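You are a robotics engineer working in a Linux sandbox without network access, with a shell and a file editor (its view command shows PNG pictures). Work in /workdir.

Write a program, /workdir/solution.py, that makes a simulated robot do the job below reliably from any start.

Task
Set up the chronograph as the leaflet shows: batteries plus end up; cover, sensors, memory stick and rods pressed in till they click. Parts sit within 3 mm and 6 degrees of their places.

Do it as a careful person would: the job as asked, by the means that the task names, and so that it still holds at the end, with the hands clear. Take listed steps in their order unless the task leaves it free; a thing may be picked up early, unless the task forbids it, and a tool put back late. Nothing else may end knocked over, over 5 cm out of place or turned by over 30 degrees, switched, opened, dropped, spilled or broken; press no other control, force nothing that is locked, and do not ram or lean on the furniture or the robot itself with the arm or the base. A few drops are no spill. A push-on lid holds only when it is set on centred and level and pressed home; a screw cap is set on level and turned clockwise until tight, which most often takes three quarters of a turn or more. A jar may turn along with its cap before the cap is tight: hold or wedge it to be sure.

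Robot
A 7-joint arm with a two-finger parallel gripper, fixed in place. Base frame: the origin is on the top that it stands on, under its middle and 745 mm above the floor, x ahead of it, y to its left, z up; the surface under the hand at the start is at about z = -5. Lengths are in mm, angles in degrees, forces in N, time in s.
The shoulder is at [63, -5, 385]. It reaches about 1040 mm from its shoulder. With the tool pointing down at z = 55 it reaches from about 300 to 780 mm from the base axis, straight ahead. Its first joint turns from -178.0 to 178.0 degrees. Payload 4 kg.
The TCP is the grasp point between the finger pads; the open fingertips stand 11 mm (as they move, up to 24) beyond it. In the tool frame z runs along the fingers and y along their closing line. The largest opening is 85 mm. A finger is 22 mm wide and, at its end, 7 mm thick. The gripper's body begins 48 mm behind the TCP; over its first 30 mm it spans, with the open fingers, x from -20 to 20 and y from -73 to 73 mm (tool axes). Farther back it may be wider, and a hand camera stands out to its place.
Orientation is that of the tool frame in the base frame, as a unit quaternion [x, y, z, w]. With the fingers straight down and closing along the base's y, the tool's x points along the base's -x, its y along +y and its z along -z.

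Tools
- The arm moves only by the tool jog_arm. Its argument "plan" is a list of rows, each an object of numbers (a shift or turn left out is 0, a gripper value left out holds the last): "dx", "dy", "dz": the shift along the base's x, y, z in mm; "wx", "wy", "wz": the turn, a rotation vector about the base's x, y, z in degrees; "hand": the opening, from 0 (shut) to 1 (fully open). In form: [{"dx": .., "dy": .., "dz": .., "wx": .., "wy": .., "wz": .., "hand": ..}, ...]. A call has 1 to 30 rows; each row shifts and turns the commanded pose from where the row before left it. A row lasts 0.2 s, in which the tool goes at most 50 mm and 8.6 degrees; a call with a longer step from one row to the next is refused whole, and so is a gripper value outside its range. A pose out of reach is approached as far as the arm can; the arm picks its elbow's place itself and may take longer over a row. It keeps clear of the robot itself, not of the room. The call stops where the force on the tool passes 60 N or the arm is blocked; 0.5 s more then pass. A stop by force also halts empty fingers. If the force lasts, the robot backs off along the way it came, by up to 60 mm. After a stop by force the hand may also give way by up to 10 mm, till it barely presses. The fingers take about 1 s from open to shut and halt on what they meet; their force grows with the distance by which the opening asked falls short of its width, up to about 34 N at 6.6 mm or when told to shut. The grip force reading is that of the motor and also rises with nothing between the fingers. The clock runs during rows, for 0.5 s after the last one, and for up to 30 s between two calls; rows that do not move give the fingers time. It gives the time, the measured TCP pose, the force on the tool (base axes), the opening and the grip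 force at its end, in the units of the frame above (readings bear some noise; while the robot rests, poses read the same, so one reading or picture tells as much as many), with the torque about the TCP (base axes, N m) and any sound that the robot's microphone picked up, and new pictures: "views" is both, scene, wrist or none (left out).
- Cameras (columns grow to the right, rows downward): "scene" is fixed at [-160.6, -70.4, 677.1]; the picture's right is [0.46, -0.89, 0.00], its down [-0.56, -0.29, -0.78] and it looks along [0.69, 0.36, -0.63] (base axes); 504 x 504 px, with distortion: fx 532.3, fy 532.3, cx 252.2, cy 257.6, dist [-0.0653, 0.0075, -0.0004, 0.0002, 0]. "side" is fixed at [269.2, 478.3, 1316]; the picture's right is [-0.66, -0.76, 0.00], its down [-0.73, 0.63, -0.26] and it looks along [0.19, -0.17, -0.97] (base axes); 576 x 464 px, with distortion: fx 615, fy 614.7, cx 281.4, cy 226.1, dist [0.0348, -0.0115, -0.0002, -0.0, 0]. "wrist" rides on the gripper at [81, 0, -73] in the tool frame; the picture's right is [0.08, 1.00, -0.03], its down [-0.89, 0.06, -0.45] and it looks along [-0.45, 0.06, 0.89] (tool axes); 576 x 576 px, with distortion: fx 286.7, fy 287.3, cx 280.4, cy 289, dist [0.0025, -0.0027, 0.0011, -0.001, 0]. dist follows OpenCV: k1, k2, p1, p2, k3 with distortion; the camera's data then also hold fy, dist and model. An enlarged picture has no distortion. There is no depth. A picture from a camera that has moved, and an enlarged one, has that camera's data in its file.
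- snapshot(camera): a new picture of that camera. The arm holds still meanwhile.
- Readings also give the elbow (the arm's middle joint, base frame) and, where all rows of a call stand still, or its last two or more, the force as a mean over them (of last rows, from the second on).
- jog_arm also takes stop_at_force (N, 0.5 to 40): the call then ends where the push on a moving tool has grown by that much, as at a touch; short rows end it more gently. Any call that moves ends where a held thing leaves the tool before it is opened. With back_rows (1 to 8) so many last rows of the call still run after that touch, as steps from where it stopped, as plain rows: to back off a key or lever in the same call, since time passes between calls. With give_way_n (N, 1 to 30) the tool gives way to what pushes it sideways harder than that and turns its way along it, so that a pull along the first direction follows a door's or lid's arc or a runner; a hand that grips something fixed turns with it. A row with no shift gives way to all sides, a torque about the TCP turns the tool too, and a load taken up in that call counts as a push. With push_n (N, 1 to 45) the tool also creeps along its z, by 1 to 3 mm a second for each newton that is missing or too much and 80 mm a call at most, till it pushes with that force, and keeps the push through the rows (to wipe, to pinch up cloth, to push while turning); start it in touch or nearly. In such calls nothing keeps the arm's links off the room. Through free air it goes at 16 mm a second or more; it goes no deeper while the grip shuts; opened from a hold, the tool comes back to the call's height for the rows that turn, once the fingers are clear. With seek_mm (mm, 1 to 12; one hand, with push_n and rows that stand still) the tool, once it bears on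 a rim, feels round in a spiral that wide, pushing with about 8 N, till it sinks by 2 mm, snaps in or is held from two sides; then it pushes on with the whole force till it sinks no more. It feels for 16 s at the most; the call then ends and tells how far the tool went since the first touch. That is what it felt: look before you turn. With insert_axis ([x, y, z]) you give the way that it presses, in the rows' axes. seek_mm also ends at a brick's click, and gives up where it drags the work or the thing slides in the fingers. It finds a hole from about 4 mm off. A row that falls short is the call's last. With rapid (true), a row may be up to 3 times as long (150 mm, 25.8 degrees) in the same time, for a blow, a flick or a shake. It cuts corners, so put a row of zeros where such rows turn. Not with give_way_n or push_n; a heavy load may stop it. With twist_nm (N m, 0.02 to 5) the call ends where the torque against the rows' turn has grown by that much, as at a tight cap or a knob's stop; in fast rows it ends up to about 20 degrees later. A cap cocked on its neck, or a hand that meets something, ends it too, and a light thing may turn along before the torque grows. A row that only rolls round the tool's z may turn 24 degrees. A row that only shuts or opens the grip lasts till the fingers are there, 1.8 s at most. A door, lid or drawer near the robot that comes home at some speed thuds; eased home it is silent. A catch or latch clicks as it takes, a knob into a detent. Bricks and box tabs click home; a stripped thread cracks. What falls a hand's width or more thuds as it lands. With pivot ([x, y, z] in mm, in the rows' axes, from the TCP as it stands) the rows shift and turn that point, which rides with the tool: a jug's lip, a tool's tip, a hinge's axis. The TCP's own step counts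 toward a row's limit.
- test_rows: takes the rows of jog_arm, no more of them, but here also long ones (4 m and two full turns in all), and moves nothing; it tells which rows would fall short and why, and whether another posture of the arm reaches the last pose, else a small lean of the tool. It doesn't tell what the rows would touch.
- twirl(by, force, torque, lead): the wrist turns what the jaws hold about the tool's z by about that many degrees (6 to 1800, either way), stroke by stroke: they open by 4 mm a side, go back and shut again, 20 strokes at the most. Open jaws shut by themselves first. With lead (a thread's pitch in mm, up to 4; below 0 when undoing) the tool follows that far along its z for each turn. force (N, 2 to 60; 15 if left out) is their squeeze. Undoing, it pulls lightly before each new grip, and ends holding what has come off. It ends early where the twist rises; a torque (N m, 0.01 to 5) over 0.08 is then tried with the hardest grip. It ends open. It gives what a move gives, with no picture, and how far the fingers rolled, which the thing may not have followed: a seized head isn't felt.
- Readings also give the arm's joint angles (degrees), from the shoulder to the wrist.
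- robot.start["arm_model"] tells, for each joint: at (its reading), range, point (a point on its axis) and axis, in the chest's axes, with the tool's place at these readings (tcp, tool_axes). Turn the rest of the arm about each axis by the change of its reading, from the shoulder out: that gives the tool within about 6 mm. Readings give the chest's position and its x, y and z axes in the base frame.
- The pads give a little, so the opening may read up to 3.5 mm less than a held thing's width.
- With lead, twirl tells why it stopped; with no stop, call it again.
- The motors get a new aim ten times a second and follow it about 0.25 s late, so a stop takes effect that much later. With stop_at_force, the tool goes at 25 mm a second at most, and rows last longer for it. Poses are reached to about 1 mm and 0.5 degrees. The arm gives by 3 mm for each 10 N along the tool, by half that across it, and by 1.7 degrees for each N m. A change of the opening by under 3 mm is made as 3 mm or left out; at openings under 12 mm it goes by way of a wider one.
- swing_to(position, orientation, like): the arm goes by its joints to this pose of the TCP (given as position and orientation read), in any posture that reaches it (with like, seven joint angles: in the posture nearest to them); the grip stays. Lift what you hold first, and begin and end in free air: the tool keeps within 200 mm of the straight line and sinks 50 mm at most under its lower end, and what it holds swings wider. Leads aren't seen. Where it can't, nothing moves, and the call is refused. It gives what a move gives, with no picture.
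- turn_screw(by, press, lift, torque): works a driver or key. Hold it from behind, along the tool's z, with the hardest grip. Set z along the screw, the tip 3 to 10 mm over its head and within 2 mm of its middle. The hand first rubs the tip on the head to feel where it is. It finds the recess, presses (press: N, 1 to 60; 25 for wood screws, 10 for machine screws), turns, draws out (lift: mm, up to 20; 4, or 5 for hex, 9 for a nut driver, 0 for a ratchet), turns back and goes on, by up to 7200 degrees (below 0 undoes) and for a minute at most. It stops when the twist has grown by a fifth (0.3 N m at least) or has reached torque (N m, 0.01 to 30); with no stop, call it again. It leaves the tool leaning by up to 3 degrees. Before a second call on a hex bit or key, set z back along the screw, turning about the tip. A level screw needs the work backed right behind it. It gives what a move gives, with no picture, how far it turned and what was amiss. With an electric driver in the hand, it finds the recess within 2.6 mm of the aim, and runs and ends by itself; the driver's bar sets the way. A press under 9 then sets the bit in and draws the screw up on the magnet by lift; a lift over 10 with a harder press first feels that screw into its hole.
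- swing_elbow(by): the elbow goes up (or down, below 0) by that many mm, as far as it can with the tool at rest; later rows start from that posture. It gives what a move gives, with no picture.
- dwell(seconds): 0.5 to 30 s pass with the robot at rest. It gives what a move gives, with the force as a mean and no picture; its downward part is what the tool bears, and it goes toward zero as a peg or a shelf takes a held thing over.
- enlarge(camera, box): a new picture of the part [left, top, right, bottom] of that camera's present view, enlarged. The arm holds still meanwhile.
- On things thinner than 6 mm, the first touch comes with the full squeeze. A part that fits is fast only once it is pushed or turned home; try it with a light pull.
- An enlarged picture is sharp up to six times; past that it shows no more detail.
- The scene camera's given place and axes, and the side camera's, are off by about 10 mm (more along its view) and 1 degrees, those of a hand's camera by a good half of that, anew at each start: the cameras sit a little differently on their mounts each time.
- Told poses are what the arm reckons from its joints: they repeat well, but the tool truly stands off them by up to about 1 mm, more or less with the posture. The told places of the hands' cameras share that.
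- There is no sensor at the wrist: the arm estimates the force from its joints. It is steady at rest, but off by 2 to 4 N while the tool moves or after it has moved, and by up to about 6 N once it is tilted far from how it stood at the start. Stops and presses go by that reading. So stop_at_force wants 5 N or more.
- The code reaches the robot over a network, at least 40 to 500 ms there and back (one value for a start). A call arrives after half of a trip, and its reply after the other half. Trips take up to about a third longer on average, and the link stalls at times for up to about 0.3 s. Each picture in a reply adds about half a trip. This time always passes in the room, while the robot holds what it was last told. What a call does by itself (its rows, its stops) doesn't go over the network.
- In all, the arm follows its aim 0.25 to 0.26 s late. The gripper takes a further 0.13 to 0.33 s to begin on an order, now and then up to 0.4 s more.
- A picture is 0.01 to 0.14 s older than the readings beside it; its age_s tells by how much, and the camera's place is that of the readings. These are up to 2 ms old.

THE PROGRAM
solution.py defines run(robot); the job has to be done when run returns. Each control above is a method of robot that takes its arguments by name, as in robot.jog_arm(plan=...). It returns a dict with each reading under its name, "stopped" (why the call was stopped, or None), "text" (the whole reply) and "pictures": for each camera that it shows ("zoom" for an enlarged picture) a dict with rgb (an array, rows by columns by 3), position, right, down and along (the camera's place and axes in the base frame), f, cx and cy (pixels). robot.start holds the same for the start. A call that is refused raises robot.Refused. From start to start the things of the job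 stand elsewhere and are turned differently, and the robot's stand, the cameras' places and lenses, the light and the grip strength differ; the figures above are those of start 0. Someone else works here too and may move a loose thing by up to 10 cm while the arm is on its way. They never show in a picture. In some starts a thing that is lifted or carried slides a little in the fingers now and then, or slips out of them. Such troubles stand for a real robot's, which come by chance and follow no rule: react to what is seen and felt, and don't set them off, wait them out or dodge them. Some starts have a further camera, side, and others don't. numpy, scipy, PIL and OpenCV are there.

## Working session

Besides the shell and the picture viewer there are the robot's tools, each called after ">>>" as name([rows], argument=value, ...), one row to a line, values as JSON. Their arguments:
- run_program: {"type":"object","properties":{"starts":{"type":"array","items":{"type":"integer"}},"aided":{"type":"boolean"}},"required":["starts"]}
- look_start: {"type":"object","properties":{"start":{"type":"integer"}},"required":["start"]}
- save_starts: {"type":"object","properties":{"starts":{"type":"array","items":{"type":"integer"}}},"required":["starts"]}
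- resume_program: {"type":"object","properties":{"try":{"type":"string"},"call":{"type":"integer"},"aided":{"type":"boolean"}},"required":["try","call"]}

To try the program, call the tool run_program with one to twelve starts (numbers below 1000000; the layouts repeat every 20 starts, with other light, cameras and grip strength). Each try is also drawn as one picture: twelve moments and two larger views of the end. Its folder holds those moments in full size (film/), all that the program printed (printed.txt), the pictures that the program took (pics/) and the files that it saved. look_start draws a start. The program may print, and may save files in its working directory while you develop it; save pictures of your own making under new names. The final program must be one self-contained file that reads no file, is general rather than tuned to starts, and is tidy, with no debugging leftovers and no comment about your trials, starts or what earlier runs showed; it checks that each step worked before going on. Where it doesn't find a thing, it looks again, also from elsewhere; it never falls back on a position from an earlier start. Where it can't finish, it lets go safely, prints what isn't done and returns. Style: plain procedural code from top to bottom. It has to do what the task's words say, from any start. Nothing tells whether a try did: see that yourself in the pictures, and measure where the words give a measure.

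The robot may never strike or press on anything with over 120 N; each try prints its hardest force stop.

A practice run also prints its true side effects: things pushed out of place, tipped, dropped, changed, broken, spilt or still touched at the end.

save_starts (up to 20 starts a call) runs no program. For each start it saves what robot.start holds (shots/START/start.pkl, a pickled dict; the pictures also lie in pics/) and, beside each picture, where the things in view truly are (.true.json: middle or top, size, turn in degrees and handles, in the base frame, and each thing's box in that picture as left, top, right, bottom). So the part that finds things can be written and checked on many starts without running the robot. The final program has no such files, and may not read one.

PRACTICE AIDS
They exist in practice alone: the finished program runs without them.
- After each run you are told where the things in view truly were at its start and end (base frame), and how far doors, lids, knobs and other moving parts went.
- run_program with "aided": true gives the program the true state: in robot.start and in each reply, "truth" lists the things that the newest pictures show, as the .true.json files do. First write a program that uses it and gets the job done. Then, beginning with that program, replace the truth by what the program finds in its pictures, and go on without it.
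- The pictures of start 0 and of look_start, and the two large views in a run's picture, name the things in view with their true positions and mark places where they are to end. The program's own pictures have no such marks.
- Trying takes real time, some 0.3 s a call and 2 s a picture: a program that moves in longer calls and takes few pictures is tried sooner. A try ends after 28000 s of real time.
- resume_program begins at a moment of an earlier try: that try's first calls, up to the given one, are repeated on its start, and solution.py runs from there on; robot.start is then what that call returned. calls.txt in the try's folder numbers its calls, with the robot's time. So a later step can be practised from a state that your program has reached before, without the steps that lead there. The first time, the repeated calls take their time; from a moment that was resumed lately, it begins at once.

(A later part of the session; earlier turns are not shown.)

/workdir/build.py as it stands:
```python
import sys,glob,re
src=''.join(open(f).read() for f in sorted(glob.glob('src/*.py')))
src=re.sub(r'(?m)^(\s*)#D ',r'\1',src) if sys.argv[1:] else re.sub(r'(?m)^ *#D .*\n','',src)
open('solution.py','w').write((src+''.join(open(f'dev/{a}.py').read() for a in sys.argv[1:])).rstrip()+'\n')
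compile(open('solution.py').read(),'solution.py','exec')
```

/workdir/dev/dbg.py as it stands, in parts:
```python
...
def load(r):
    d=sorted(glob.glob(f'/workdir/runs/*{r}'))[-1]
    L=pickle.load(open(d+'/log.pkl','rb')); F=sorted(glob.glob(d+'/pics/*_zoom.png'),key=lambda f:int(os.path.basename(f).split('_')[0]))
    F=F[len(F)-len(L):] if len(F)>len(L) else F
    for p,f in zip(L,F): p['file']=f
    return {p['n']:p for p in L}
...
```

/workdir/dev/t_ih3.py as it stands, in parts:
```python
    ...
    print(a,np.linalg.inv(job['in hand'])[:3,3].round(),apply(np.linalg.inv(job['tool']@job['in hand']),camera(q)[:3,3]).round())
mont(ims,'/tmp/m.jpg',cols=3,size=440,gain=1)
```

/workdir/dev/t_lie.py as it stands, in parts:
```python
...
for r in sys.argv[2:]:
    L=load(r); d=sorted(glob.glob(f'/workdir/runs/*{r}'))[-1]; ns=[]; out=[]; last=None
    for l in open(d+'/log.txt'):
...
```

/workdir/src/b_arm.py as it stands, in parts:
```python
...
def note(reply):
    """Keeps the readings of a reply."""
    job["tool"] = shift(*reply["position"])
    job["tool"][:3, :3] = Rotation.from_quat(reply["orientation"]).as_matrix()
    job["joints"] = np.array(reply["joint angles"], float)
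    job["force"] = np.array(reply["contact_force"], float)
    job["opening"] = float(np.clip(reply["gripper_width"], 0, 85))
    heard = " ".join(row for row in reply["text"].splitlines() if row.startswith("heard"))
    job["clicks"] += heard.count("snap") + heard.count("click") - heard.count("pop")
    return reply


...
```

>>> run_program(starts=[60,61,62,63,64,65,66,67,68,69])

```text
start 60: the program ran to its end; ended at 1077 s after 477 calls; force stops 0; side effects: none; picture: runs/032_start60/film.png
truly, at the start (base frame, mm): chronograph base middle [267.0, 292.0, 14.0], turned 176.0 degrees; battery middle [706.0, 165.0, 19.0], turned 74.0 degrees; battery middle [349.0, 390.0, 19.0], turned -4.0 degrees; battery middle [609.0, 463.0, 19.0], turned 88.0 degrees; light screen middle [467.0, 222.0, 1.0], turned -15.0 degrees; light screen middle [540.0, 292.0, 1.0], turned 18.0 degrees; green sensor middle [551.0, 439.0, 9.0], turned -145.0 degrees; red sensor middle [657.0, 488.0, 9.0], turned -161.0 degrees; battery cover middle [323.0, 121.0, 10.0], turned -31.0 degrees; memory stick middle [708.0, 260.0, 28.0], turned -170.0 degrees; screen rod middle [656.0, 247.0, 69.0], turned -86.0 degrees; screen rod middle [643.0, 299.0, 69.0], turned 61.0 degrees; screen rod middle [630.0, 351.0, 69.0], turned 41.0 degrees; screen rod middle [617.0, 402.0, 69.0], turned 86.0 degrees
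truly, at the end (base frame, mm): chronograph base middle [267.0, 292.0, 14.0], turned 176.0 degrees; battery middle [266.0, 271.0, 31.0], turned 55.0 degrees; battery middle [294.0, 269.0, 31.0], turned -68.0 degrees; battery middle [237.0, 274.0, 31.0], turned -170.0 degrees; light screen middle [378.0, 285.0, 139.0], turned -4.0 degrees; light screen middle [156.0, 300.0, 139.0], turned -4.0 degrees; green sensor middle [378.0, 285.0, 31.0], turned 176.0 degrees; red sensor middle [156.0, 300.0, 31.0], turned -4.0 degrees; battery cover middle [266.0, 271.0, 45.0], turned -4.0 degrees; memory stick middle [216.0, 325.0, 40.0], turned -3.0 degrees; screen rod middle [381.0, 322.0, 77.0], turned -81.0 degrees; screen rod middle [376.0, 248.0, 77.0], turned 28.0 degrees; screen rod middle [159.0, 337.0, 77.0], turned 38.0 degrees; screen rod middle [154.0, 263.0, 77.0], turned 68.0 degrees; reducer ring middle [73.0, 301.0, 4.0], turned -123.0 degrees; red paddle middle [80.0, 212.0, -1.0], turned 21.0 degrees
truly, parts that move: blind slat turns from -2 (shut) to 82 (open) degrees: 0 at the start, 0 to 0 on the way, 0 at the end
The chronograph is set up.

start 61: the simulator could not run this start; take another

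start 62: the program ran to its end; ended at 1074 s after 483 calls; force stops 0; side effects: none; picture: runs/032_start62/film.png
truly, at the start (base frame, mm): chronograph base middle [327.0, 184.0, 18.0], turned -31.0 degrees; battery middle [782.0, -133.0, 22.0], turned 141.0 degrees; battery middle [661.0, -71.0, 22.0], turned 5.0 degrees; battery middle [445.0, -30.0, 22.0], turned -27.0 degrees; light screen middle [581.0, 113.0, 5.0], turned 48.0 degrees; light screen middle [486.0, -50.0, 5.0], turned -46.0 degrees; green sensor middle [609.0, -12.0, 13.0], turned 139.0 degrees; red sensor middle [674.0, -266.0, 13.0], turned -5.0 degrees; battery cover middle [179.0, -13.0, 13.0], turned -84.0 degrees; memory stick middle [555.0, -290.0, 31.0], turned 155.0 degrees; screen rod middle [507.0, -267.0, 71.0], turned 75.0 degrees; screen rod middle [529.0, -221.0, 71.0], turned 145.0 degrees; screen rod middle [551.0, -174.0, 71.0], turned -28.0 degrees; screen rod middle [573.0, -128.0, 71.0], turned 72.0 degrees; chronograph parts block middle [564.0, -209.0, 10.0], turned -25.0 degrees; chronograph leaflet middle [596.0, 272.0, 125.0], turned -33.0 degrees
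truly, at the end (base frame, mm): chronograph base middle [327.0, 184.0, 18.0], turned -31.0 degrees; battery middle [314.0, 215.0, 34.0], turned -160.0 degrees; battery middle [338.0, 201.0, 34.0], turned -25.0 degrees; battery middle [362.0, 187.0, 34.0], turned -58.0 degrees; light screen middle [235.0, 239.0, 138.0], turned 149.0 degrees; light screen middle [421.0, 129.0, 138.0], turned -31.0 degrees; green sensor middle [235.0, 238.0, 34.0], turned 149.0 degrees; red sensor middle [420.0, 129.0, 34.0], turned -31.0 degrees; battery cover middle [338.0, 201.0, 47.0], turned -31.0 degrees; memory stick middle [357.0, 133.0, 43.0], turned 149.0 degrees; screen rod middle [402.0, 98.0, 78.0], turned 161.0 degrees; screen rod middle [438.0, 159.0, 78.0], turned -162.0 degrees; screen rod middle [253.0, 269.0, 78.0], turned -3.0 degrees; screen rod middle [217.0, 208.0, 78.0], turned 82.0 degrees; chronograph leaflet middle [596.0, 272.0, 125.0], turned -33.0 degrees; reducer ring middle [117.0, 249.0, 8.0], turned -153.0 degrees
truly, parts that move: blind slat turns from -2 (shut) to 82 (open) degrees: 0 at the start, 0 to 0 on the way, 0 at the end
The chronograph is set up.

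start 63: the simulator could not run this start; take another

start 64: the program ran to its end; ended at 1293 s after 535 calls; force stops 0; side effects: none; picture: runs/032_start64/film.png
truly, at the start (base frame, mm): chronograph base middle [276.0, 163.0, 16.0], turned -80.0 degrees; battery middle [410.0, -144.0, 21.0], turned 169.0 degrees; battery middle [181.0, -418.0, 21.0], turned -46.0 degrees; battery middle [120.0, -309.0, 21.0], turned -99.0 degrees; light screen middle [328.0, -117.0, 2.0], turned -178.0 degrees; light screen middle [397.0, -43.0, 2.0], turned 29.0 degrees; green sensor middle [470.0, -293.0, 10.0], turned -101.0 degrees; red sensor middle [308.0, -359.0, 10.0], turned 112.0 degrees; battery cover middle [156.0, 114.0, 11.0], turned -96.0 degrees; memory stick middle [232.0, -308.0, 31.0], turned 100.0 degrees; screen rod middle [222.0, -251.0, 74.0], turned -61.0 degrees; screen rod middle [278.0, -242.0, 74.0], turned -95.0 degrees; screen rod middle [333.0, -232.0, 74.0], turned 80.0 degrees; screen rod middle [389.0, -222.0, 74.0], turned 55.0 degrees; chronograph leaflet middle [567.0, -17.0, 126.0], turned -81.0 degrees; chronograph parts block middle [310.0, -265.0, 7.0], turned -80.0 degrees
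truly, at the end (base frame, mm): chronograph base middle [276.0, 163.0, 16.0], turned -80.0 degrees; battery middle [299.0, 168.0, 33.0], turned -45.0 degrees; battery middle [293.0, 197.0, 33.0], turned 129.0 degrees; battery middle [304.0, 136.0, 33.0], turned -46.0 degrees; light screen middle [296.0, 47.0, 147.0], turned -80.0 degrees; light screen middle [256.0, 279.0, 147.0], turned 100.0 degrees; green sensor middle [255.0, 279.0, 34.0], turned -80.0 degrees; red sensor middle [297.0, 47.0, 34.0], turned 101.0 degrees; battery cover middle [298.0, 167.0, 48.0], turned -80.0 degrees; memory stick middle [256.0, 102.0, 43.0], turned -80.0 degrees; screen rod middle [258.0, 40.0, 82.0], turned 59.0 degrees; screen rod middle [335.0, 54.0, 82.0], turned -65.0 degrees; screen rod middle [217.0, 272.0, 82.0], turned 155.0 degrees; screen rod middle [294.0, 286.0, 82.0], turned 145.0 degrees; reducer ring middle [375.0, 339.0, 4.0], turned 157.0 degrees; chronograph leaflet middle [567.0, -17.0, 126.0], turned -81.0 degrees
truly, parts that move: blind slat turns from -2 (shut) to 82 (open) degrees: 0 at the start, 0 to 0 on the way, 0 at the end
The chronograph is set up.

start 65: the program ran to its end; ended at 1071 s after 484 calls; force stops 0; side effects: none; picture: runs/032_start65/film.png
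truly, at the start (base frame, mm): chronograph base middle [137.0, 294.0, 20.0], turned 11.0 degrees; battery middle [392.0, 457.0, 25.0], turned 150.0 degrees; battery middle [658.0, 327.0, 25.0], turned 60.0 degrees; battery middle [406.0, 510.0, 25.0], turned 79.0 degrees; light screen middle [360.0, 324.0, 5.0], turned -18.0 degrees; light screen middle [711.0, 195.0, 5.0], turned -53.0 degrees; green sensor middle [613.0, 503.0, 14.0], turned 67.0 degrees; red sensor middle [329.0, 445.0, 14.0], turned -153.0 degrees; battery cover middle [83.0, 389.0, 14.0], turned 15.0 degrees; memory stick middle [583.0, 257.0, 35.0], turned -170.0 degrees; screen rod middle [524.0, 247.0, 80.0], turned 82.0 degrees; screen rod middle [514.0, 305.0, 80.0], turned -142.0 degrees; screen rod middle [504.0, 363.0, 80.0], turned -73.0 degrees; screen rod middle [495.0, 421.0, 80.0], turned -44.0 degrees; chronograph parts block middle [539.0, 339.0, 10.0], turned 10.0 degrees; chronograph leaflet middle [236.0, 594.0, 127.0], turned 12.0 degrees
truly, at the end (base frame, mm): chronograph base middle [137.0, 292.0, 20.0], turned 11.0 degrees; battery middle [164.0, 322.0, 37.0], turned 85.0 degrees; battery middle [100.0, 309.0, 37.0], turned 116.0 degrees; battery middle [132.0, 315.0, 37.0], turned 45.0 degrees; light screen middle [258.0, 317.0, 157.0], turned 11.0 degrees; light screen middle [15.0, 268.0, 157.0], turned 11.0 degrees; green sensor middle [16.0, 267.0, 38.0], turned 11.0 degrees; red sensor middle [258.0, 316.0, 38.0], turned -169.0 degrees; battery cover middle [132.0, 315.0, 53.0], turned 12.0 degrees; memory stick middle [201.0, 272.0, 48.0], turned -167.0 degrees; screen rod middle [249.0, 356.0, 89.0], turned 114.0 degrees; screen rod middle [266.0, 277.0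, 89.0], turned -156.0 degrees; screen rod middle [8.0, 307.0, 89.0], turned 15.0 degrees; screen rod middle [24.0, 227.0, 89.0], turned -11.0 degrees; chronograph leaflet middle [236.0, 594.0, 127.0], turned 12.0 degrees; reducer ring middle [-79.0, 336.0, 7.0], turned -84.0 degrees
truly, parts that move: blind slat turns from -2 (shut) to 82 (open) degrees: 0 at the start, 0 to 0 on the way, 0 at the end
The chronograph is set up.

start 66: the program ran to its end; ended at 940 s after 427 calls; force stops 0; side effects: none; picture: runs/032_start66/film.png
truly, at the start (base frame, mm): chronograph base middle [142.0, 277.0, 21.0], turned 172.0 degrees; battery middle [675.0, 268.0, 26.0], turned 77.0 degrees; battery middle [353.0, 350.0, 26.0], turned 38.0 degrees; battery middle [432.0, 339.0, 26.0], turned 62.0 degrees; light screen middle [359.0, 145.0, 6.0], turned -97.0 degrees; light screen middle [434.0, 427.0, 6.0], turned 106.0 degrees; green sensor middle [566.0, 472.0, 15.0], turned -145.0 degrees; red sensor middle [668.0, 82.0, 15.0], turned -118.0 degrees; battery cover middle [158.0, 145.0, 15.0], turned 8.0 degrees; memory stick middle [584.0, 200.0, 36.0], turned -178.0 degrees; screen rod middle [524.0, 197.0, 81.0], turned -133.0 degrees; screen rod middle [521.0, 256.0, 81.0], turned -88.0 degrees; screen rod middle [519.0, 315.0, 81.0], turned -79.0 degrees; screen rod middle [516.0, 373.0, 81.0], turned 3.0 degrees; blind slat middle [818.0, -139.0, 389.0], turned to 0.0 degrees (shut -2.0, open 82.0); chronograph parts block middle [550.0, 286.0, 12.0], turned 2.0 degrees
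truly, at the end (base frame, mm): chronograph base middle [142.0, 277.0, 21.0], turned 172.0 degrees; battery middle [171.0, 250.0, 39.0], turned -14.0 degrees; battery middle [139.0, 255.0, 39.0], turned -4.0 degrees; light screen middle [20.0, 295.0, 158.0], turned -7.0 degrees; light screen middle [264.0, 261.0, 158.0], turned 172.0 degrees; green sensor middle [264.0, 261.0, 40.0], turned 172.0 degrees; red sensor middle [20.0, 294.0, 40.0], turned -7.0 degrees; battery cover middle [139.0, 254.0, 54.0], turned -8.0 degrees; memory stick middle [88.0, 317.0, 49.0], turned 173.0 degrees; screen rod middle [269.0, 301.0, 90.0], turned -95.0 degrees; screen rod middle [26.0, 334.0, 90.0], turned -20.0 degrees; screen rod middle [258.0, 221.0, 90.0], turned -89.0 degrees; screen rod middle [15.0, 254.0, 90.0], turned 22.0 degrees; chronograph leaflet middle [282.0, 558.0, 126.0], turned 5.0 degrees
truly, parts that move: blind slat turns from -2 (shut) to 82 (open) degrees: 0 at the start, 0 to 0 on the way, 0 at the end
The chronograph is set up.

start 67: the program ran to its end; ended at 1546 s after 498 calls; force stops 0; side effects: none; picture: runs/032_start67/film.png
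truly, at the start (base frame, mm): chronograph base middle [324.0, 285.0, 19.0], turned -171.0 degrees; battery middle [503.0, 324.0, 24.0], turned 109.0 degrees; battery middle [803.0, 309.0, 24.0], turned -29.0 degrees; battery middle [745.0, 50.0, 24.0], turned -67.0 degrees; light screen middle [540.0, 247.0, 6.0], turned 6.0 degrees; light screen middle [796.0, -50.0, 6.0], turned -41.0 degrees; green sensor middle [711.0, 283.0, 14.0], turned 84.0 degrees; red sensor middle [616.0, 360.0, 14.0], turned -73.0 degrees; battery cover middle [343.0, 78.0, 14.0], turned -2.0 degrees; memory stick middle [672.0, 39.0, 34.0], turned 179.0 degrees; screen rod middle [616.0, 40.0, 76.0], turned -179.0 degrees; screen rod middle [616.0, 95.0, 76.0], turned 39.0 degrees; screen rod middle [617.0, 150.0, 76.0], turned 164.0 degrees; screen rod middle [617.0, 205.0, 76.0], turned 24.0 degrees; chronograph parts block middle [644.0, 121.0, 11.0], turned -1.0 degrees
truly, at the end (base frame, mm): chronograph base middle [324.0, 285.0, 19.0], turned -171.0 degrees; battery middle [327.0, 263.0, 36.0], turned 88.0 degrees; battery middle [297.0, 258.0, 36.0], turned 88.0 degrees; battery middle [813.0, -44.0, 24.0], turned -40.0 degrees; light screen middle [540.0, 247.0, 6.0], turned 6.0 degrees; light screen middle [818.0, -73.0, 6.0], turned -55.0 degrees; green sensor middle [711.0, 283.0, 14.0], turned 84.0 degrees; red sensor middle [616.0, 360.0, 14.0], turned -73.0 degrees; battery cover middle [343.0, 78.0, 14.0], turned -2.0 degrees; memory stick middle [676.0, -139.0, 34.0], turned 136.0 degrees; screen rod middle [637.0, -105.0, 76.0], turned 137.0 degrees; screen rod middle [674.0, -54.0, 76.0], turned -7.0 degrees; screen rod middle [710.0, -13.0, 76.0], turned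 126.0 degrees; screen rod middle [750.0, 11.0, 76.0], turned -14.0 degrees; chronograph leaflet middle [420.0, 508.0, 131.0], turned -3.0 degrees; reducer ring middle [115.0, 282.0, 7.0], turned -75.0 degrees
truly, parts that move: blind slat turns from -2 (shut) to 82 (open) degrees: 0 at the start, 0 to 0 on the way, 0 at the end
Not done: battery, cover, green sensor, red sensor, stick, rod, rod, rod, rod, screen, screen

start 68: the program ran to its end; ended at 1062 s after 497 calls; force stops 0; side effects: none; picture: runs/032_start68/film.png
truly, at the start (base frame, mm): chronograph base middle [331.0, 237.0, 19.0], turned -3.0 degrees; battery middle [596.0, 149.0, 24.0], turned -45.0 degrees; battery middle [764.0, 49.0, 24.0], turned 55.0 degrees; battery middle [536.0, 248.0, 24.0], turned -151.0 degrees; light screen middle [530.0, 112.0, 5.0], turned -1.0 degrees; light screen middle [590.0, 17.0, 5.0], turned -11.0 degrees; green sensor middle [722.0, 154.0, 13.0], turned 70.0 degrees; red sensor middle [802.0, -20.0, 13.0], turned 112.0 degrees; battery cover middle [262.0, 110.0, 14.0], turned -24.0 degrees; memory stick middle [685.0, -114.0, 34.0], turned 166.0 degrees; screen rod middle [630.0, -99.0, 76.0], turned 124.0 degrees; screen rod middle [643.0, -45.0, 76.0], turned -93.0 degrees; screen rod middle [657.0, 10.0, 76.0], turned 51.0 degrees; screen rod middle [671.0, 64.0, 76.0], turned 50.0 degrees; chronograph parts block middle [678.0, -25.0, 10.0], turned -14.0 degrees; blind slat middle [834.0, -412.0, 388.0], turned to 0.0 degrees (shut -2.0, open 82.0)
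truly, at the end (base frame, mm): chronograph base middle [331.0, 237.0, 19.0], turned -3.0 degrees; battery middle [333.0, 260.0, 36.0], turned -63.0 degrees; battery middle [302.0, 261.0, 36.0], turned 97.0 degrees; battery middle [363.0, 257.0, 36.0], turned 175.0 degrees; light screen middle [448.0, 230.0, 150.0], turned -3.0 degrees; light screen middle [213.0, 244.0, 150.0], turned -3.0 degrees; green sensor middle [214.0, 244.0, 37.0], turned 177.0 degrees; red sensor middle [448.0, 230.0, 37.0], turned 177.0 degrees; battery cover middle [332.0, 259.0, 50.0], turned -3.0 degrees; memory stick middle [386.0, 203.0, 46.0], turned 178.0 degrees; screen rod middle [451.0, 269.0, 85.0], turned 165.0 degrees; screen rod middle [446.0, 191.0, 85.0], turned -97.0 degrees; screen rod middle [216.0, 283.0, 85.0], turned 63.0 degrees; screen rod middle [211.0, 205.0, 85.0], turned 73.0 degrees; chronograph leaflet middle [586.0, 408.0, 130.0], turned -15.0 degrees; reducer ring middle [127.0, 270.0, 6.0], turned -122.0 degrees
truly, parts that move: blind slat turns from -2 (shut) to 82 (open) degrees: 0 at the start, 0 to 0 on the way, 0 at the end
The chronograph is set up.

start 69: the program ran to its end; ended at 1063 s after 471 calls; force stops 0; side effects: none; picture: runs/032_start69/film.png
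truly, at the start (base frame, mm): chronograph base middle [369.0, -20.0, 15.0], turned -27.0 degrees; battery middle [656.0, -114.0, 20.0], turned 179.0 degrees; battery middle [502.0, 84.0, 20.0], turned -87.0 degrees; battery middle [805.0, -394.0, 20.0], turned 133.0 degrees; light screen middle [547.0, -176.0, 2.0], turned -43.0 degrees; light screen middle [587.0, -221.0, 2.0], turned -39.0 degrees; green sensor middle [596.0, -65.0, 10.0], turned -167.0 degrees; red sensor middle [882.0, -276.0, 10.0], turned -78.0 degrees; battery cover middle [318.0, -161.0, 10.0], turned -34.0 degrees; memory stick middle [674.0, -323.0, 29.0], turned 147.0 degrees; screen rod middle [629.0, -294.0, 69.0], turned -79.0 degrees; screen rod middle [658.0, -250.0, 69.0], turned 107.0 degrees; screen rod middle [686.0, -206.0, 69.0], turned -69.0 degrees; screen rod middle [715.0, -162.0, 69.0], turned 58.0 degrees; blind slat middle [528.0, -797.0, 386.0], turned to 0.0 degrees (shut -2.0, open 82.0)
truly, at the end (base frame, mm): chronograph base middle [378.0, -88.0, 15.0], turned -27.0 degrees; battery middle [387.0, -69.0, 31.0], turned 153.0 degrees; battery middle [413.0, -82.0, 31.0], turned -114.0 degrees; battery middle [362.0, -57.0, 31.0], turned -84.0 degrees; light screen middle [476.0, -138.0, 138.0], turned -27.0 degrees; light screen middle [280.0, -40.0, 138.0], turned -27.0 degrees; green sensor middle [280.0, -39.0, 32.0], turned 153.0 degrees; red sensor middle [476.0, -137.0, 32.0], turned -27.0 degrees; battery cover middle [387.0, -69.0, 45.0], turned -27.0 degrees; memory stick middle [412.0, -137.0, 40.0], turned 153.0 degrees; screen rod middle [492.0, -105.0, 77.0], turned -58.0 degrees; screen rod middle [460.0, -169.0, 77.0], turned 54.0 degrees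; screen rod middle [296.0, -6.0, 77.0], turned -107.0 degrees; screen rod middle [263.0, -71.0, 77.0], turned -15.0 degrees; reducer ring middle [300.0, 130.0, 4.0], turned 170.0 degrees; chronograph leaflet middle [720.0, 59.0, 120.0], turned -44.0 degrees
truly, parts that move: blind slat turns from -2 (shut) to 82 (open) degrees: 0 at the start, 0 to 0 on the way, 0 at the end
The chronograph is set up.
```

View /workdir/runs/032_start67/film.png

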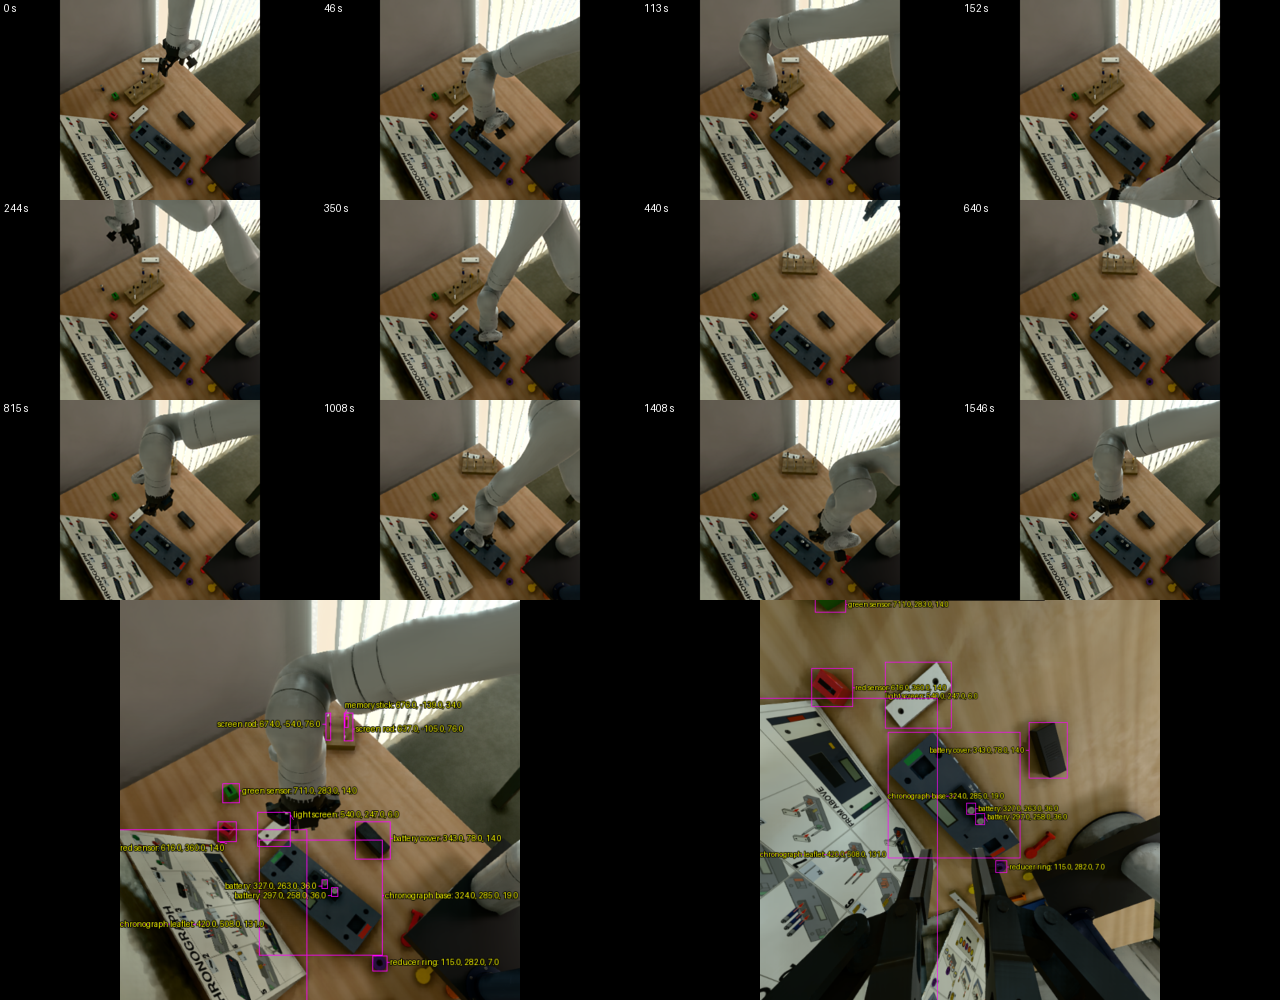

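```bash
cd /workdir; ls runs/032_start67; ls runs/032_start67/film; sed -n '118,124p' runs/032_start67/calls.txt | cut -c1-250; ls runs/032_start67/pics | wc -l
```

```text
calls.txt
film
film.png
pics
printed.txt
solution.py
00_0s.png
01_46s.png
02_113s.png
03_152s.png
04_244s.png
05_350s.png
06_440s.png
07_640s.png
08_815s.png
09_1008s.png
10_1408s.png
11_1546s.png
118 360.3 s jog_arm
119 362.2 s jog_arm
120 365.8 s jog_arm
121 367.8 s jog_arm
122 369.9 s jog_arm
123 370.6 s enlarge
124 373.9 s jog_arm
510
```

```bash
cd /workdir && sed -n '132,160p' runs/032_start67/calls.txt | awk '{printf "%s:%s:%s ",$1,$2,$4}'; echo; python3 - <<'E'
import cv2,glob,os,numpy as np,json
d='/workdir/runs/032_start67/'
calls=[l.split() for l in open(d+'calls.txt')]
en=[int(c[0]) for c in calls if len(c)>3 and c[3]=='enlarge']
F=sorted(glob.glob(d+'pics/*_zoom.png'),key=lambda f:int(os.path.basename(f).split('_')[0]))
print(len(en),len(F))
ims=[]
for f in ('00_0s','03_152s','04_244s','05_350s','06_440s'):
    im=cv2.imread(d+'film/'+f+'.png'); h=im.shape[0]; im=cv2.resize(im[int(.15*h):int(.65*h),int(.15*h):int(.65*h)],(300,300)); cv2.putText(im,f,(5,20),0,.6,(0,255,255),2); ims.append(im)
for n,f in [(n,f) for n,f in zip(en,F) if n>132][:5]:
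    im=cv2.resize(cv2.imread(f),(300,300)); cv2.putText(im,str(n),(5,20),0,.6,(0,255,255),2); ims.append(im); print(n,np.round(json.load(open(f[:-3]+'json'))['position']))
cv2.imwrite('/tmp/m.jpg',np.vstack([np.hstack(ims[:5]),np.hstack(ims[5:])]))
E
```

```text
132:408.2:swing_to 133:408.6:enlarge 134:415.1:swing_to 135:415.7:enlarge 136:418.5:swing_to 137:418.9:enlarge 138:423.4:swing_to 139:423.9:enlarge 140:439.9:swing_to 141:441.4:swing_to 142:441.9:enlarge 143:449.5:swing_to 144:461.8:swing_to 145:464.7:swing_to 146:465.4:enlarge 147:470.0:swing_to 148:471.3:swing_to 149:471.8:enlarge 150:474.1:swing_to 151:490.1:swing_to 152:491.7:swing_to 153:492.2:enlarge 154:508.1:swing_to 155:510.9:swing_to 156:511.3:enlarge 157:515.5:swing_to 158:527.6:swing_to 159:529.3:swing_to 160:529.8:enlarge 
252 252
133 [512.  28. 310.]
135 [723. 202. 360.]
137 [746.  92. 292.]
139 [410.  22. 486.]
142 [ 377. -180.  485.]
```

View /tmp/m.jpg

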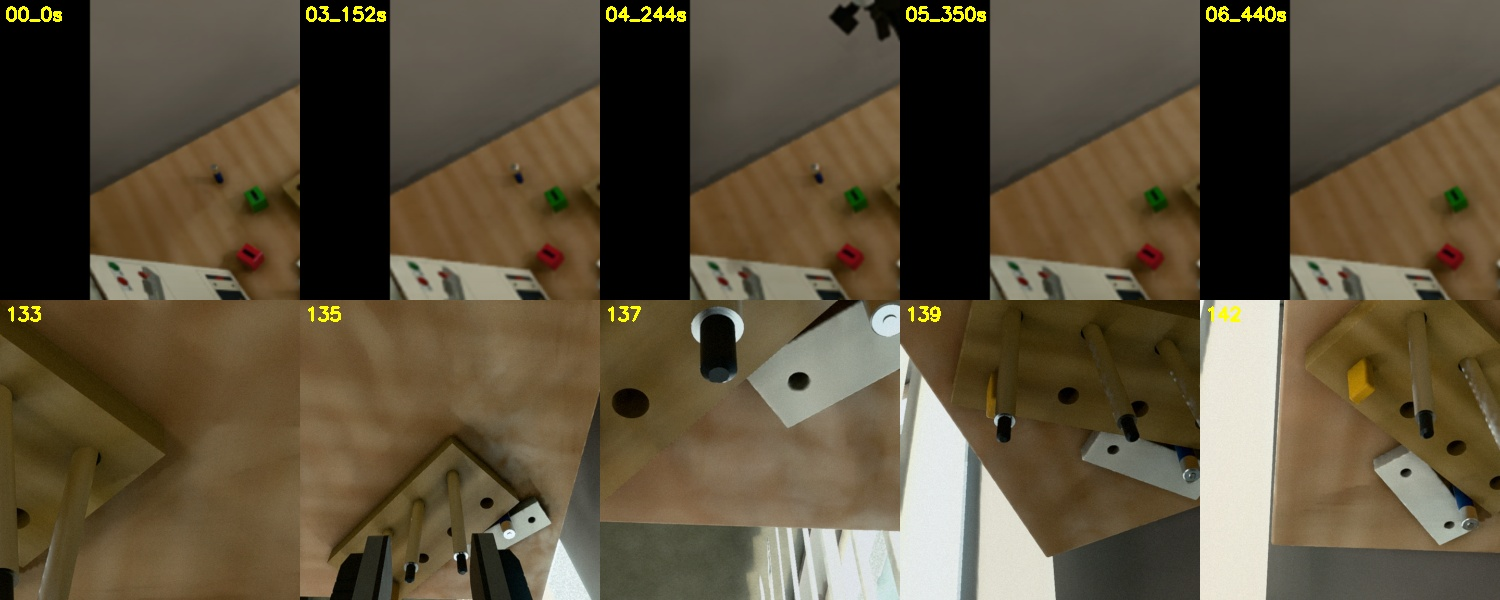

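```bash
cd /workdir && sed -n '122,133p' runs/032_start67/calls.txt | awk '{printf "%s:%s:%s ",$1,$2,$4}'; echo; cat > dev/pv.py <<'E'
# pictures of a clean run: RUN lo hi [film frames...]
import cv2,glob,os,numpy as np,json,sys
d=glob.glob('/workdir/runs/*'+sys.argv[1])[-1]+'/'
en=[int(c[0]) for c in map(str.split,open(d+'calls.txt')) if len(c)>3 and c[3]=='enlarge']
F=sorted(glob.glob(d+'pics/*_zoom.png'),key=lambda f:int(os.path.basename(f).split('_')[0])); ims=[]
for k in sys.argv[4:]:
    f=sorted(glob.glob(d+'film/*'))[int(k)]; im=cv2.imread(f); h,w=im.shape[:2]; im=cv2.resize(im[int(.15*h):int(.65*h),w//2-h//4:w//2+h//4],(300,300)); cv2.putText(im,os.path.basename(f),(5,20),0,.6,(0,255,255),2); ims.append(im)
for n,f in [(n,f) for n,f in zip(en,F) if int(sys.argv[2])<=n<=int(sys.argv[3])][:12-len(ims)]:
    im=cv2.resize(cv2.imread(f),(300,300)); cv2.putText(im,str(n),(5,20),0,.6,(0,255,255),2); ims.append(im); print(n,np.round(json.load(open(f[:-3]+'json'))['position']),end='; ')
while len(ims)%4: ims.append(0*ims[0])
cv2.imwrite('/tmp/m.jpg',np.vstack([np.hstack(ims[i:i+4]) for i in range(0,len(ims),4)]))
E
python3 dev/pv.py 032_start67 123 132 0 3 5 6
```

```text
122:369.9:jog_arm 123:370.6:enlarge 124:373.9:jog_arm 125:378.8:swing_to 126:379.2:enlarge 127:384.8:swing_to 128:385.3:enlarge 129:394.1:swing_to 130:394.7:enlarge 131:396.4:swing_to 132:408.2:swing_to 133:408.6:enlarge 
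123 [263. 328. 212.]; 126 [824.  52. 200.]; 128 [723. 201. 361.]; 130 [803.  -6. 385.]; 
```

View /tmp/m.jpg

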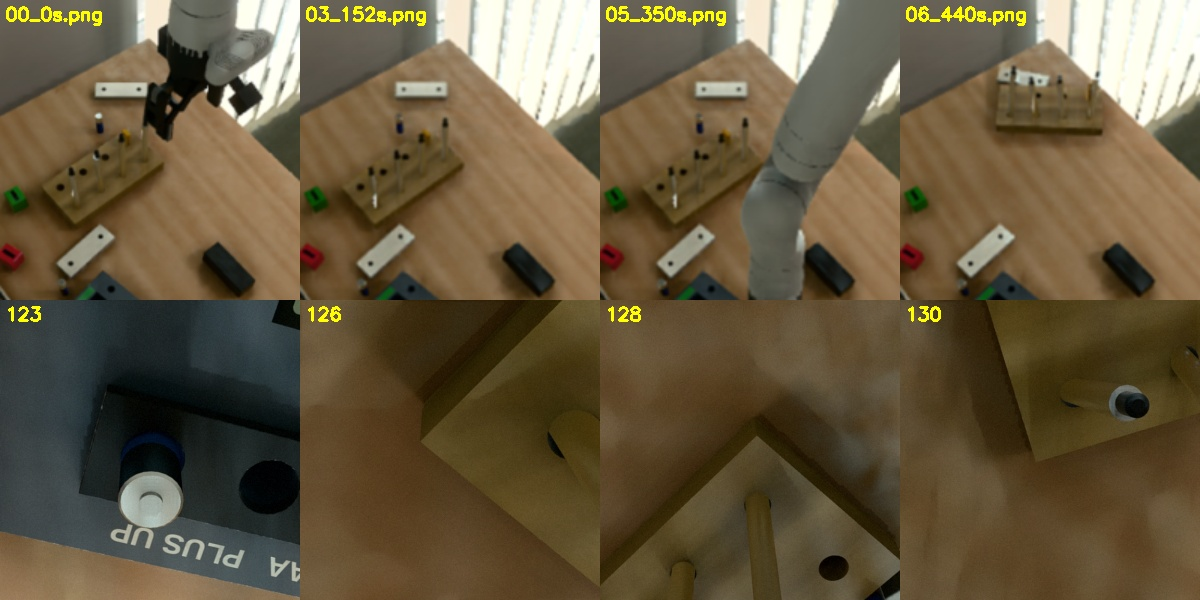

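```bash
cd /workdir && cat > dev/stock.py <<'E'

# ======== development: only take stock
def mount(kind,seat): return False
E
python3 build.py hooks stock
```

```text
(no output)
```

>>> run_program(starts=[67], aided=true)

```text
start 67: the program ran to its end; ended at 172 s after 65 calls; force stops 0; side effects: none; picture: runs/033_start67/film.png
truly, at the start (base frame, mm): chronograph base middle [324.0, 285.0, 19.0], turned -171.0 degrees; battery middle [503.0, 324.0, 24.0], turned 109.0 degrees; battery middle [803.0, 309.0, 24.0], turned -29.0 degrees; battery middle [745.0, 50.0, 24.0], turned -67.0 degrees; light screen middle [540.0, 247.0, 6.0], turned 6.0 degrees; light screen middle [796.0, -50.0, 6.0], turned -41.0 degrees; green sensor middle [711.0, 283.0, 14.0], turned 84.0 degrees; red sensor middle [616.0, 360.0, 14.0], turned -73.0 degrees; battery cover middle [343.0, 78.0, 14.0], turned -2.0 degrees; memory stick middle [672.0, 39.0, 34.0], turned 179.0 degrees; screen rod middle [616.0, 40.0, 76.0], turned -179.0 degrees; screen rod middle [616.0, 95.0, 76.0], turned 39.0 degrees; screen rod middle [617.0, 150.0, 76.0], turned 164.0 degrees; screen rod middle [617.0, 205.0, 76.0], turned 24.0 degrees; chronograph parts block middle [644.0, 121.0, 11.0], turned -1.0 degrees
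truly, at the end (base frame, mm): chronograph base middle [324.0, 285.0, 19.0], turned -171.0 degrees; battery middle [503.0, 324.0, 24.0], turned 109.0 degrees; battery middle [803.0, 309.0, 24.0], turned -29.0 degrees; battery middle [745.0, 50.0, 24.0], turned -67.0 degrees; light screen middle [540.0, 247.0, 6.0], turned 6.0 degrees; light screen middle [796.0, -50.0, 6.0], turned -41.0 degrees; green sensor middle [711.0, 283.0, 14.0], turned 84.0 degrees; red sensor middle [616.0, 360.0, 14.0], turned -73.0 degrees; battery cover middle [343.0, 78.0, 14.0], turned -2.0 degrees; memory stick middle [672.0, 39.0, 34.0], turned 179.0 degrees; screen rod middle [616.0, 40.0, 76.0], turned -179.0 degrees; screen rod middle [616.0, 95.0, 76.0], turned 39.0 degrees; screen rod middle [617.0, 150.0, 76.0], turned 164.0 degrees; screen rod middle [617.0, 205.0, 76.0], turned 24.0 degrees; chronograph leaflet middle [420.0, 508.0, 131.0], turned -3.0 degrees; reducer ring middle [115.0, 282.0, 7.0], turned -75.0 degrees
truly, parts that move: blind slat turns from -2 (shut) to 82 (open) degrees: 0 at the start, 0 to 0 on the way, 0 at the end
Not done: battery, battery, battery, cover, green sensor, red sensor, stick, rod, rod, rod, rod, screen, screen
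```

```bash
cd /workdir && grep -v "^  #" runs/033_start67/log.txt | cut -c1-200 | head -60
```

```text
candidates base 18 [(0.56, [326, 276, 22]), (0.08, [355, 354, 12])]
candidates leaflet 18 [(0.65, [424, 469, 155]), (0.32, [418, 482, 128]), (0.13, [671, -281, 147]), (0.09, [246, 562, 127])]
candidates leaflet 18 [(0.68, [416, 496, 129]), (0.15, [681, -278, 163])]
candidates green sensor 18 [(0.47, [709, 283, 16]), (0.17, [-117, 428, 16]), (0.16, [-265, 440, 16]), (0.13, [-162, 431, 16])]
candidates green sensor 1 [(0.53, [710, 282, 16])]
candidates red sensor 18 [(0.56, [615, 360, 16]), (0.13, [128, 137, 16]), (0.12, [105, 179, 16]), (0.13, [-54, 280, 16])]
candidates red sensor 1 [(0.52, [615, 359, 16])]
candidates block 18 [(0.43, [323, 471, 13]), (0.47, [643, 122, 13]), (0.29, [275, 282, 13]), (0.27, [402, 354, 13])]
candidates block 1 [(0.16, [450, 355, 13]), (0.14, [472, 353, 13]), (0.11, [256, 364, 13])]
candidates block 1 [(0.13, [445, 355, 13])]
candidates block 1 [(0.48, [644, 121, 13]), (0.21, [643, 67, 13]), (0.2, [644, 176, 13]), (0.11, [699, 121, 13])]
candidates screen 18 [(0.66, [540, 247, 8]), (0.47, [796, -50, 8]), (0.17, [152, 272, 8]), (0.12, [151, 293, 8])]
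candidates screen 1 [(0.65, [540, 246, 8]), (0.08, [512, 230, 8]), (0.08, [579, 222, 8])]
candidates screen 18 [(0.47, [796, -50, 8]), (0.17, [152, 272, 8]), (0.12, [151, 293, 8]), (0.09, [466, 302, 8])]
candidates screen 1 [(0.69, [795, -50, 8]), (0.12, [810, -33, 8])]
candidates cover 18 [(0.69, [343, 77, 16]), (0.28, [586, -236, 16]), (0.24, [627, -215, 16]), (0.27, [-154, 432, 16])]
candidates cover 1 [(0.4, [343, 77, 16])]
candidates battery 18 [(0.53, [503, 325, 26]), (0.32, [746, 51, 26]), (0.33, [802, 311, 26]), (0.18, [113, 288, 26])]
candidates battery 1 [(0.39, [503, 323, 26])]
candidates battery 18 [(0.32, [746, 51, 26]), (0.33, [802, 311, 26]), (0.18, [113, 288, 26]), (0.16, [-120, 333, 26])]
candidates battery 1 [(0.54, [745, 50, 26])]
candidates battery 18 [(0.33, [802, 311, 26]), (0.18, [113, 288, 26]), (0.16, [-120, 333, 26]), (0.12, [-96, 329, 26])]
candidates battery 1 [(0.47, [802, 310, 26]), (0.12, [814, 304, 26])]
touch base 0.0
touch [-0.07  0.   -1.59 -0.16 -0.16 -0.17]
felt -1.5943789434504652 -1.54491266729881
STOCK None 0.9997918706593403 -0.9264140861860461 [ 1.45 -7.28  7.41  0.35 -0.28 -0.33]
   base [322.61 284.34  17.07] -171
   leaflet [416.65 491.65 132.89] -3
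   green sensor [709.83 281.83  14.07] -96
   red sensor [615.43 359.46  14.07] 106
   block [643.85 121.41  11.07] -1
   stick [670.55  38.68  34.06] -1
   rod [615.57  39.21  76.05] -1
   rod [616.1   94.19  76.05] -1
   rod [616.63 149.17  76.05] -1
   rod [617.16 204.15  76.05] -1
   screen [539.67 245.89   6.07] 6
   screen [794.79 -50.28   6.07] -40
   cover [342.9   77.1   14.57] 178
   battery [503.06 323.33  24.07] 0
   battery [744.94  50.06  24.07] 0
   battery [802.34 309.77  24.07] 0
real 145 cpu 47
```

```bash
cd /workdir; sed -n '34,75p' runs/032_start67/calls.txt | awk '{printf "%s:%s:%s ",$1,$2,substr($4,1,3)}'; echo; python3 dev/pv.py 032_start67 37 70
```

```text
34:68.4:swi 35:68.6:enl 36:81.0:swi 37:81.2:enl 38:88.6:swi 39:88.8:enl 40:103.2:swi 41:103.5:enl 42:112.9:swi 43:113.1:enl 44:125.6:swi 45:125.9:enl 46:133.1:swi 47:133.4:enl 48:140.1:swi 49:140.3:enl 50:145.5:swi 51:145.7:enl 52:146.1:enl 53:146.5:enl 54:146.9:enl 55:147.3:enl 56:152.4:swi 57:152.7:enl 58:153.1:enl 59:157.1:enl 60:157.5:enl 61:158.3:enl 62:171.3:swi 63:171.8:enl 64:172.6:enl 65:173.4:enl 66:174.3:enl 67:175.2:enl 68:204.3:swi 69:204.8:enl 70:213.5:swi 71:214.0:enl 72:228.2:swi 73:228.9:enl 74:233.7:swi 75:234.1:enl 
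37 [788. 305. 376.]; 39 [593. 512. 352.]; 41 [172. 450. 350.]; 43 [444. 367. 345.]; 45 [401. 464. 345.]; 47 [208. 417. 345.]; 49 [678. 314. 345.]; 51 [241. 627. 483.]; 52 [241. 627. 483.]; 53 [240. 627. 483.]; 54 [240. 627. 483.]; 55 [240. 627. 483.]; 
```

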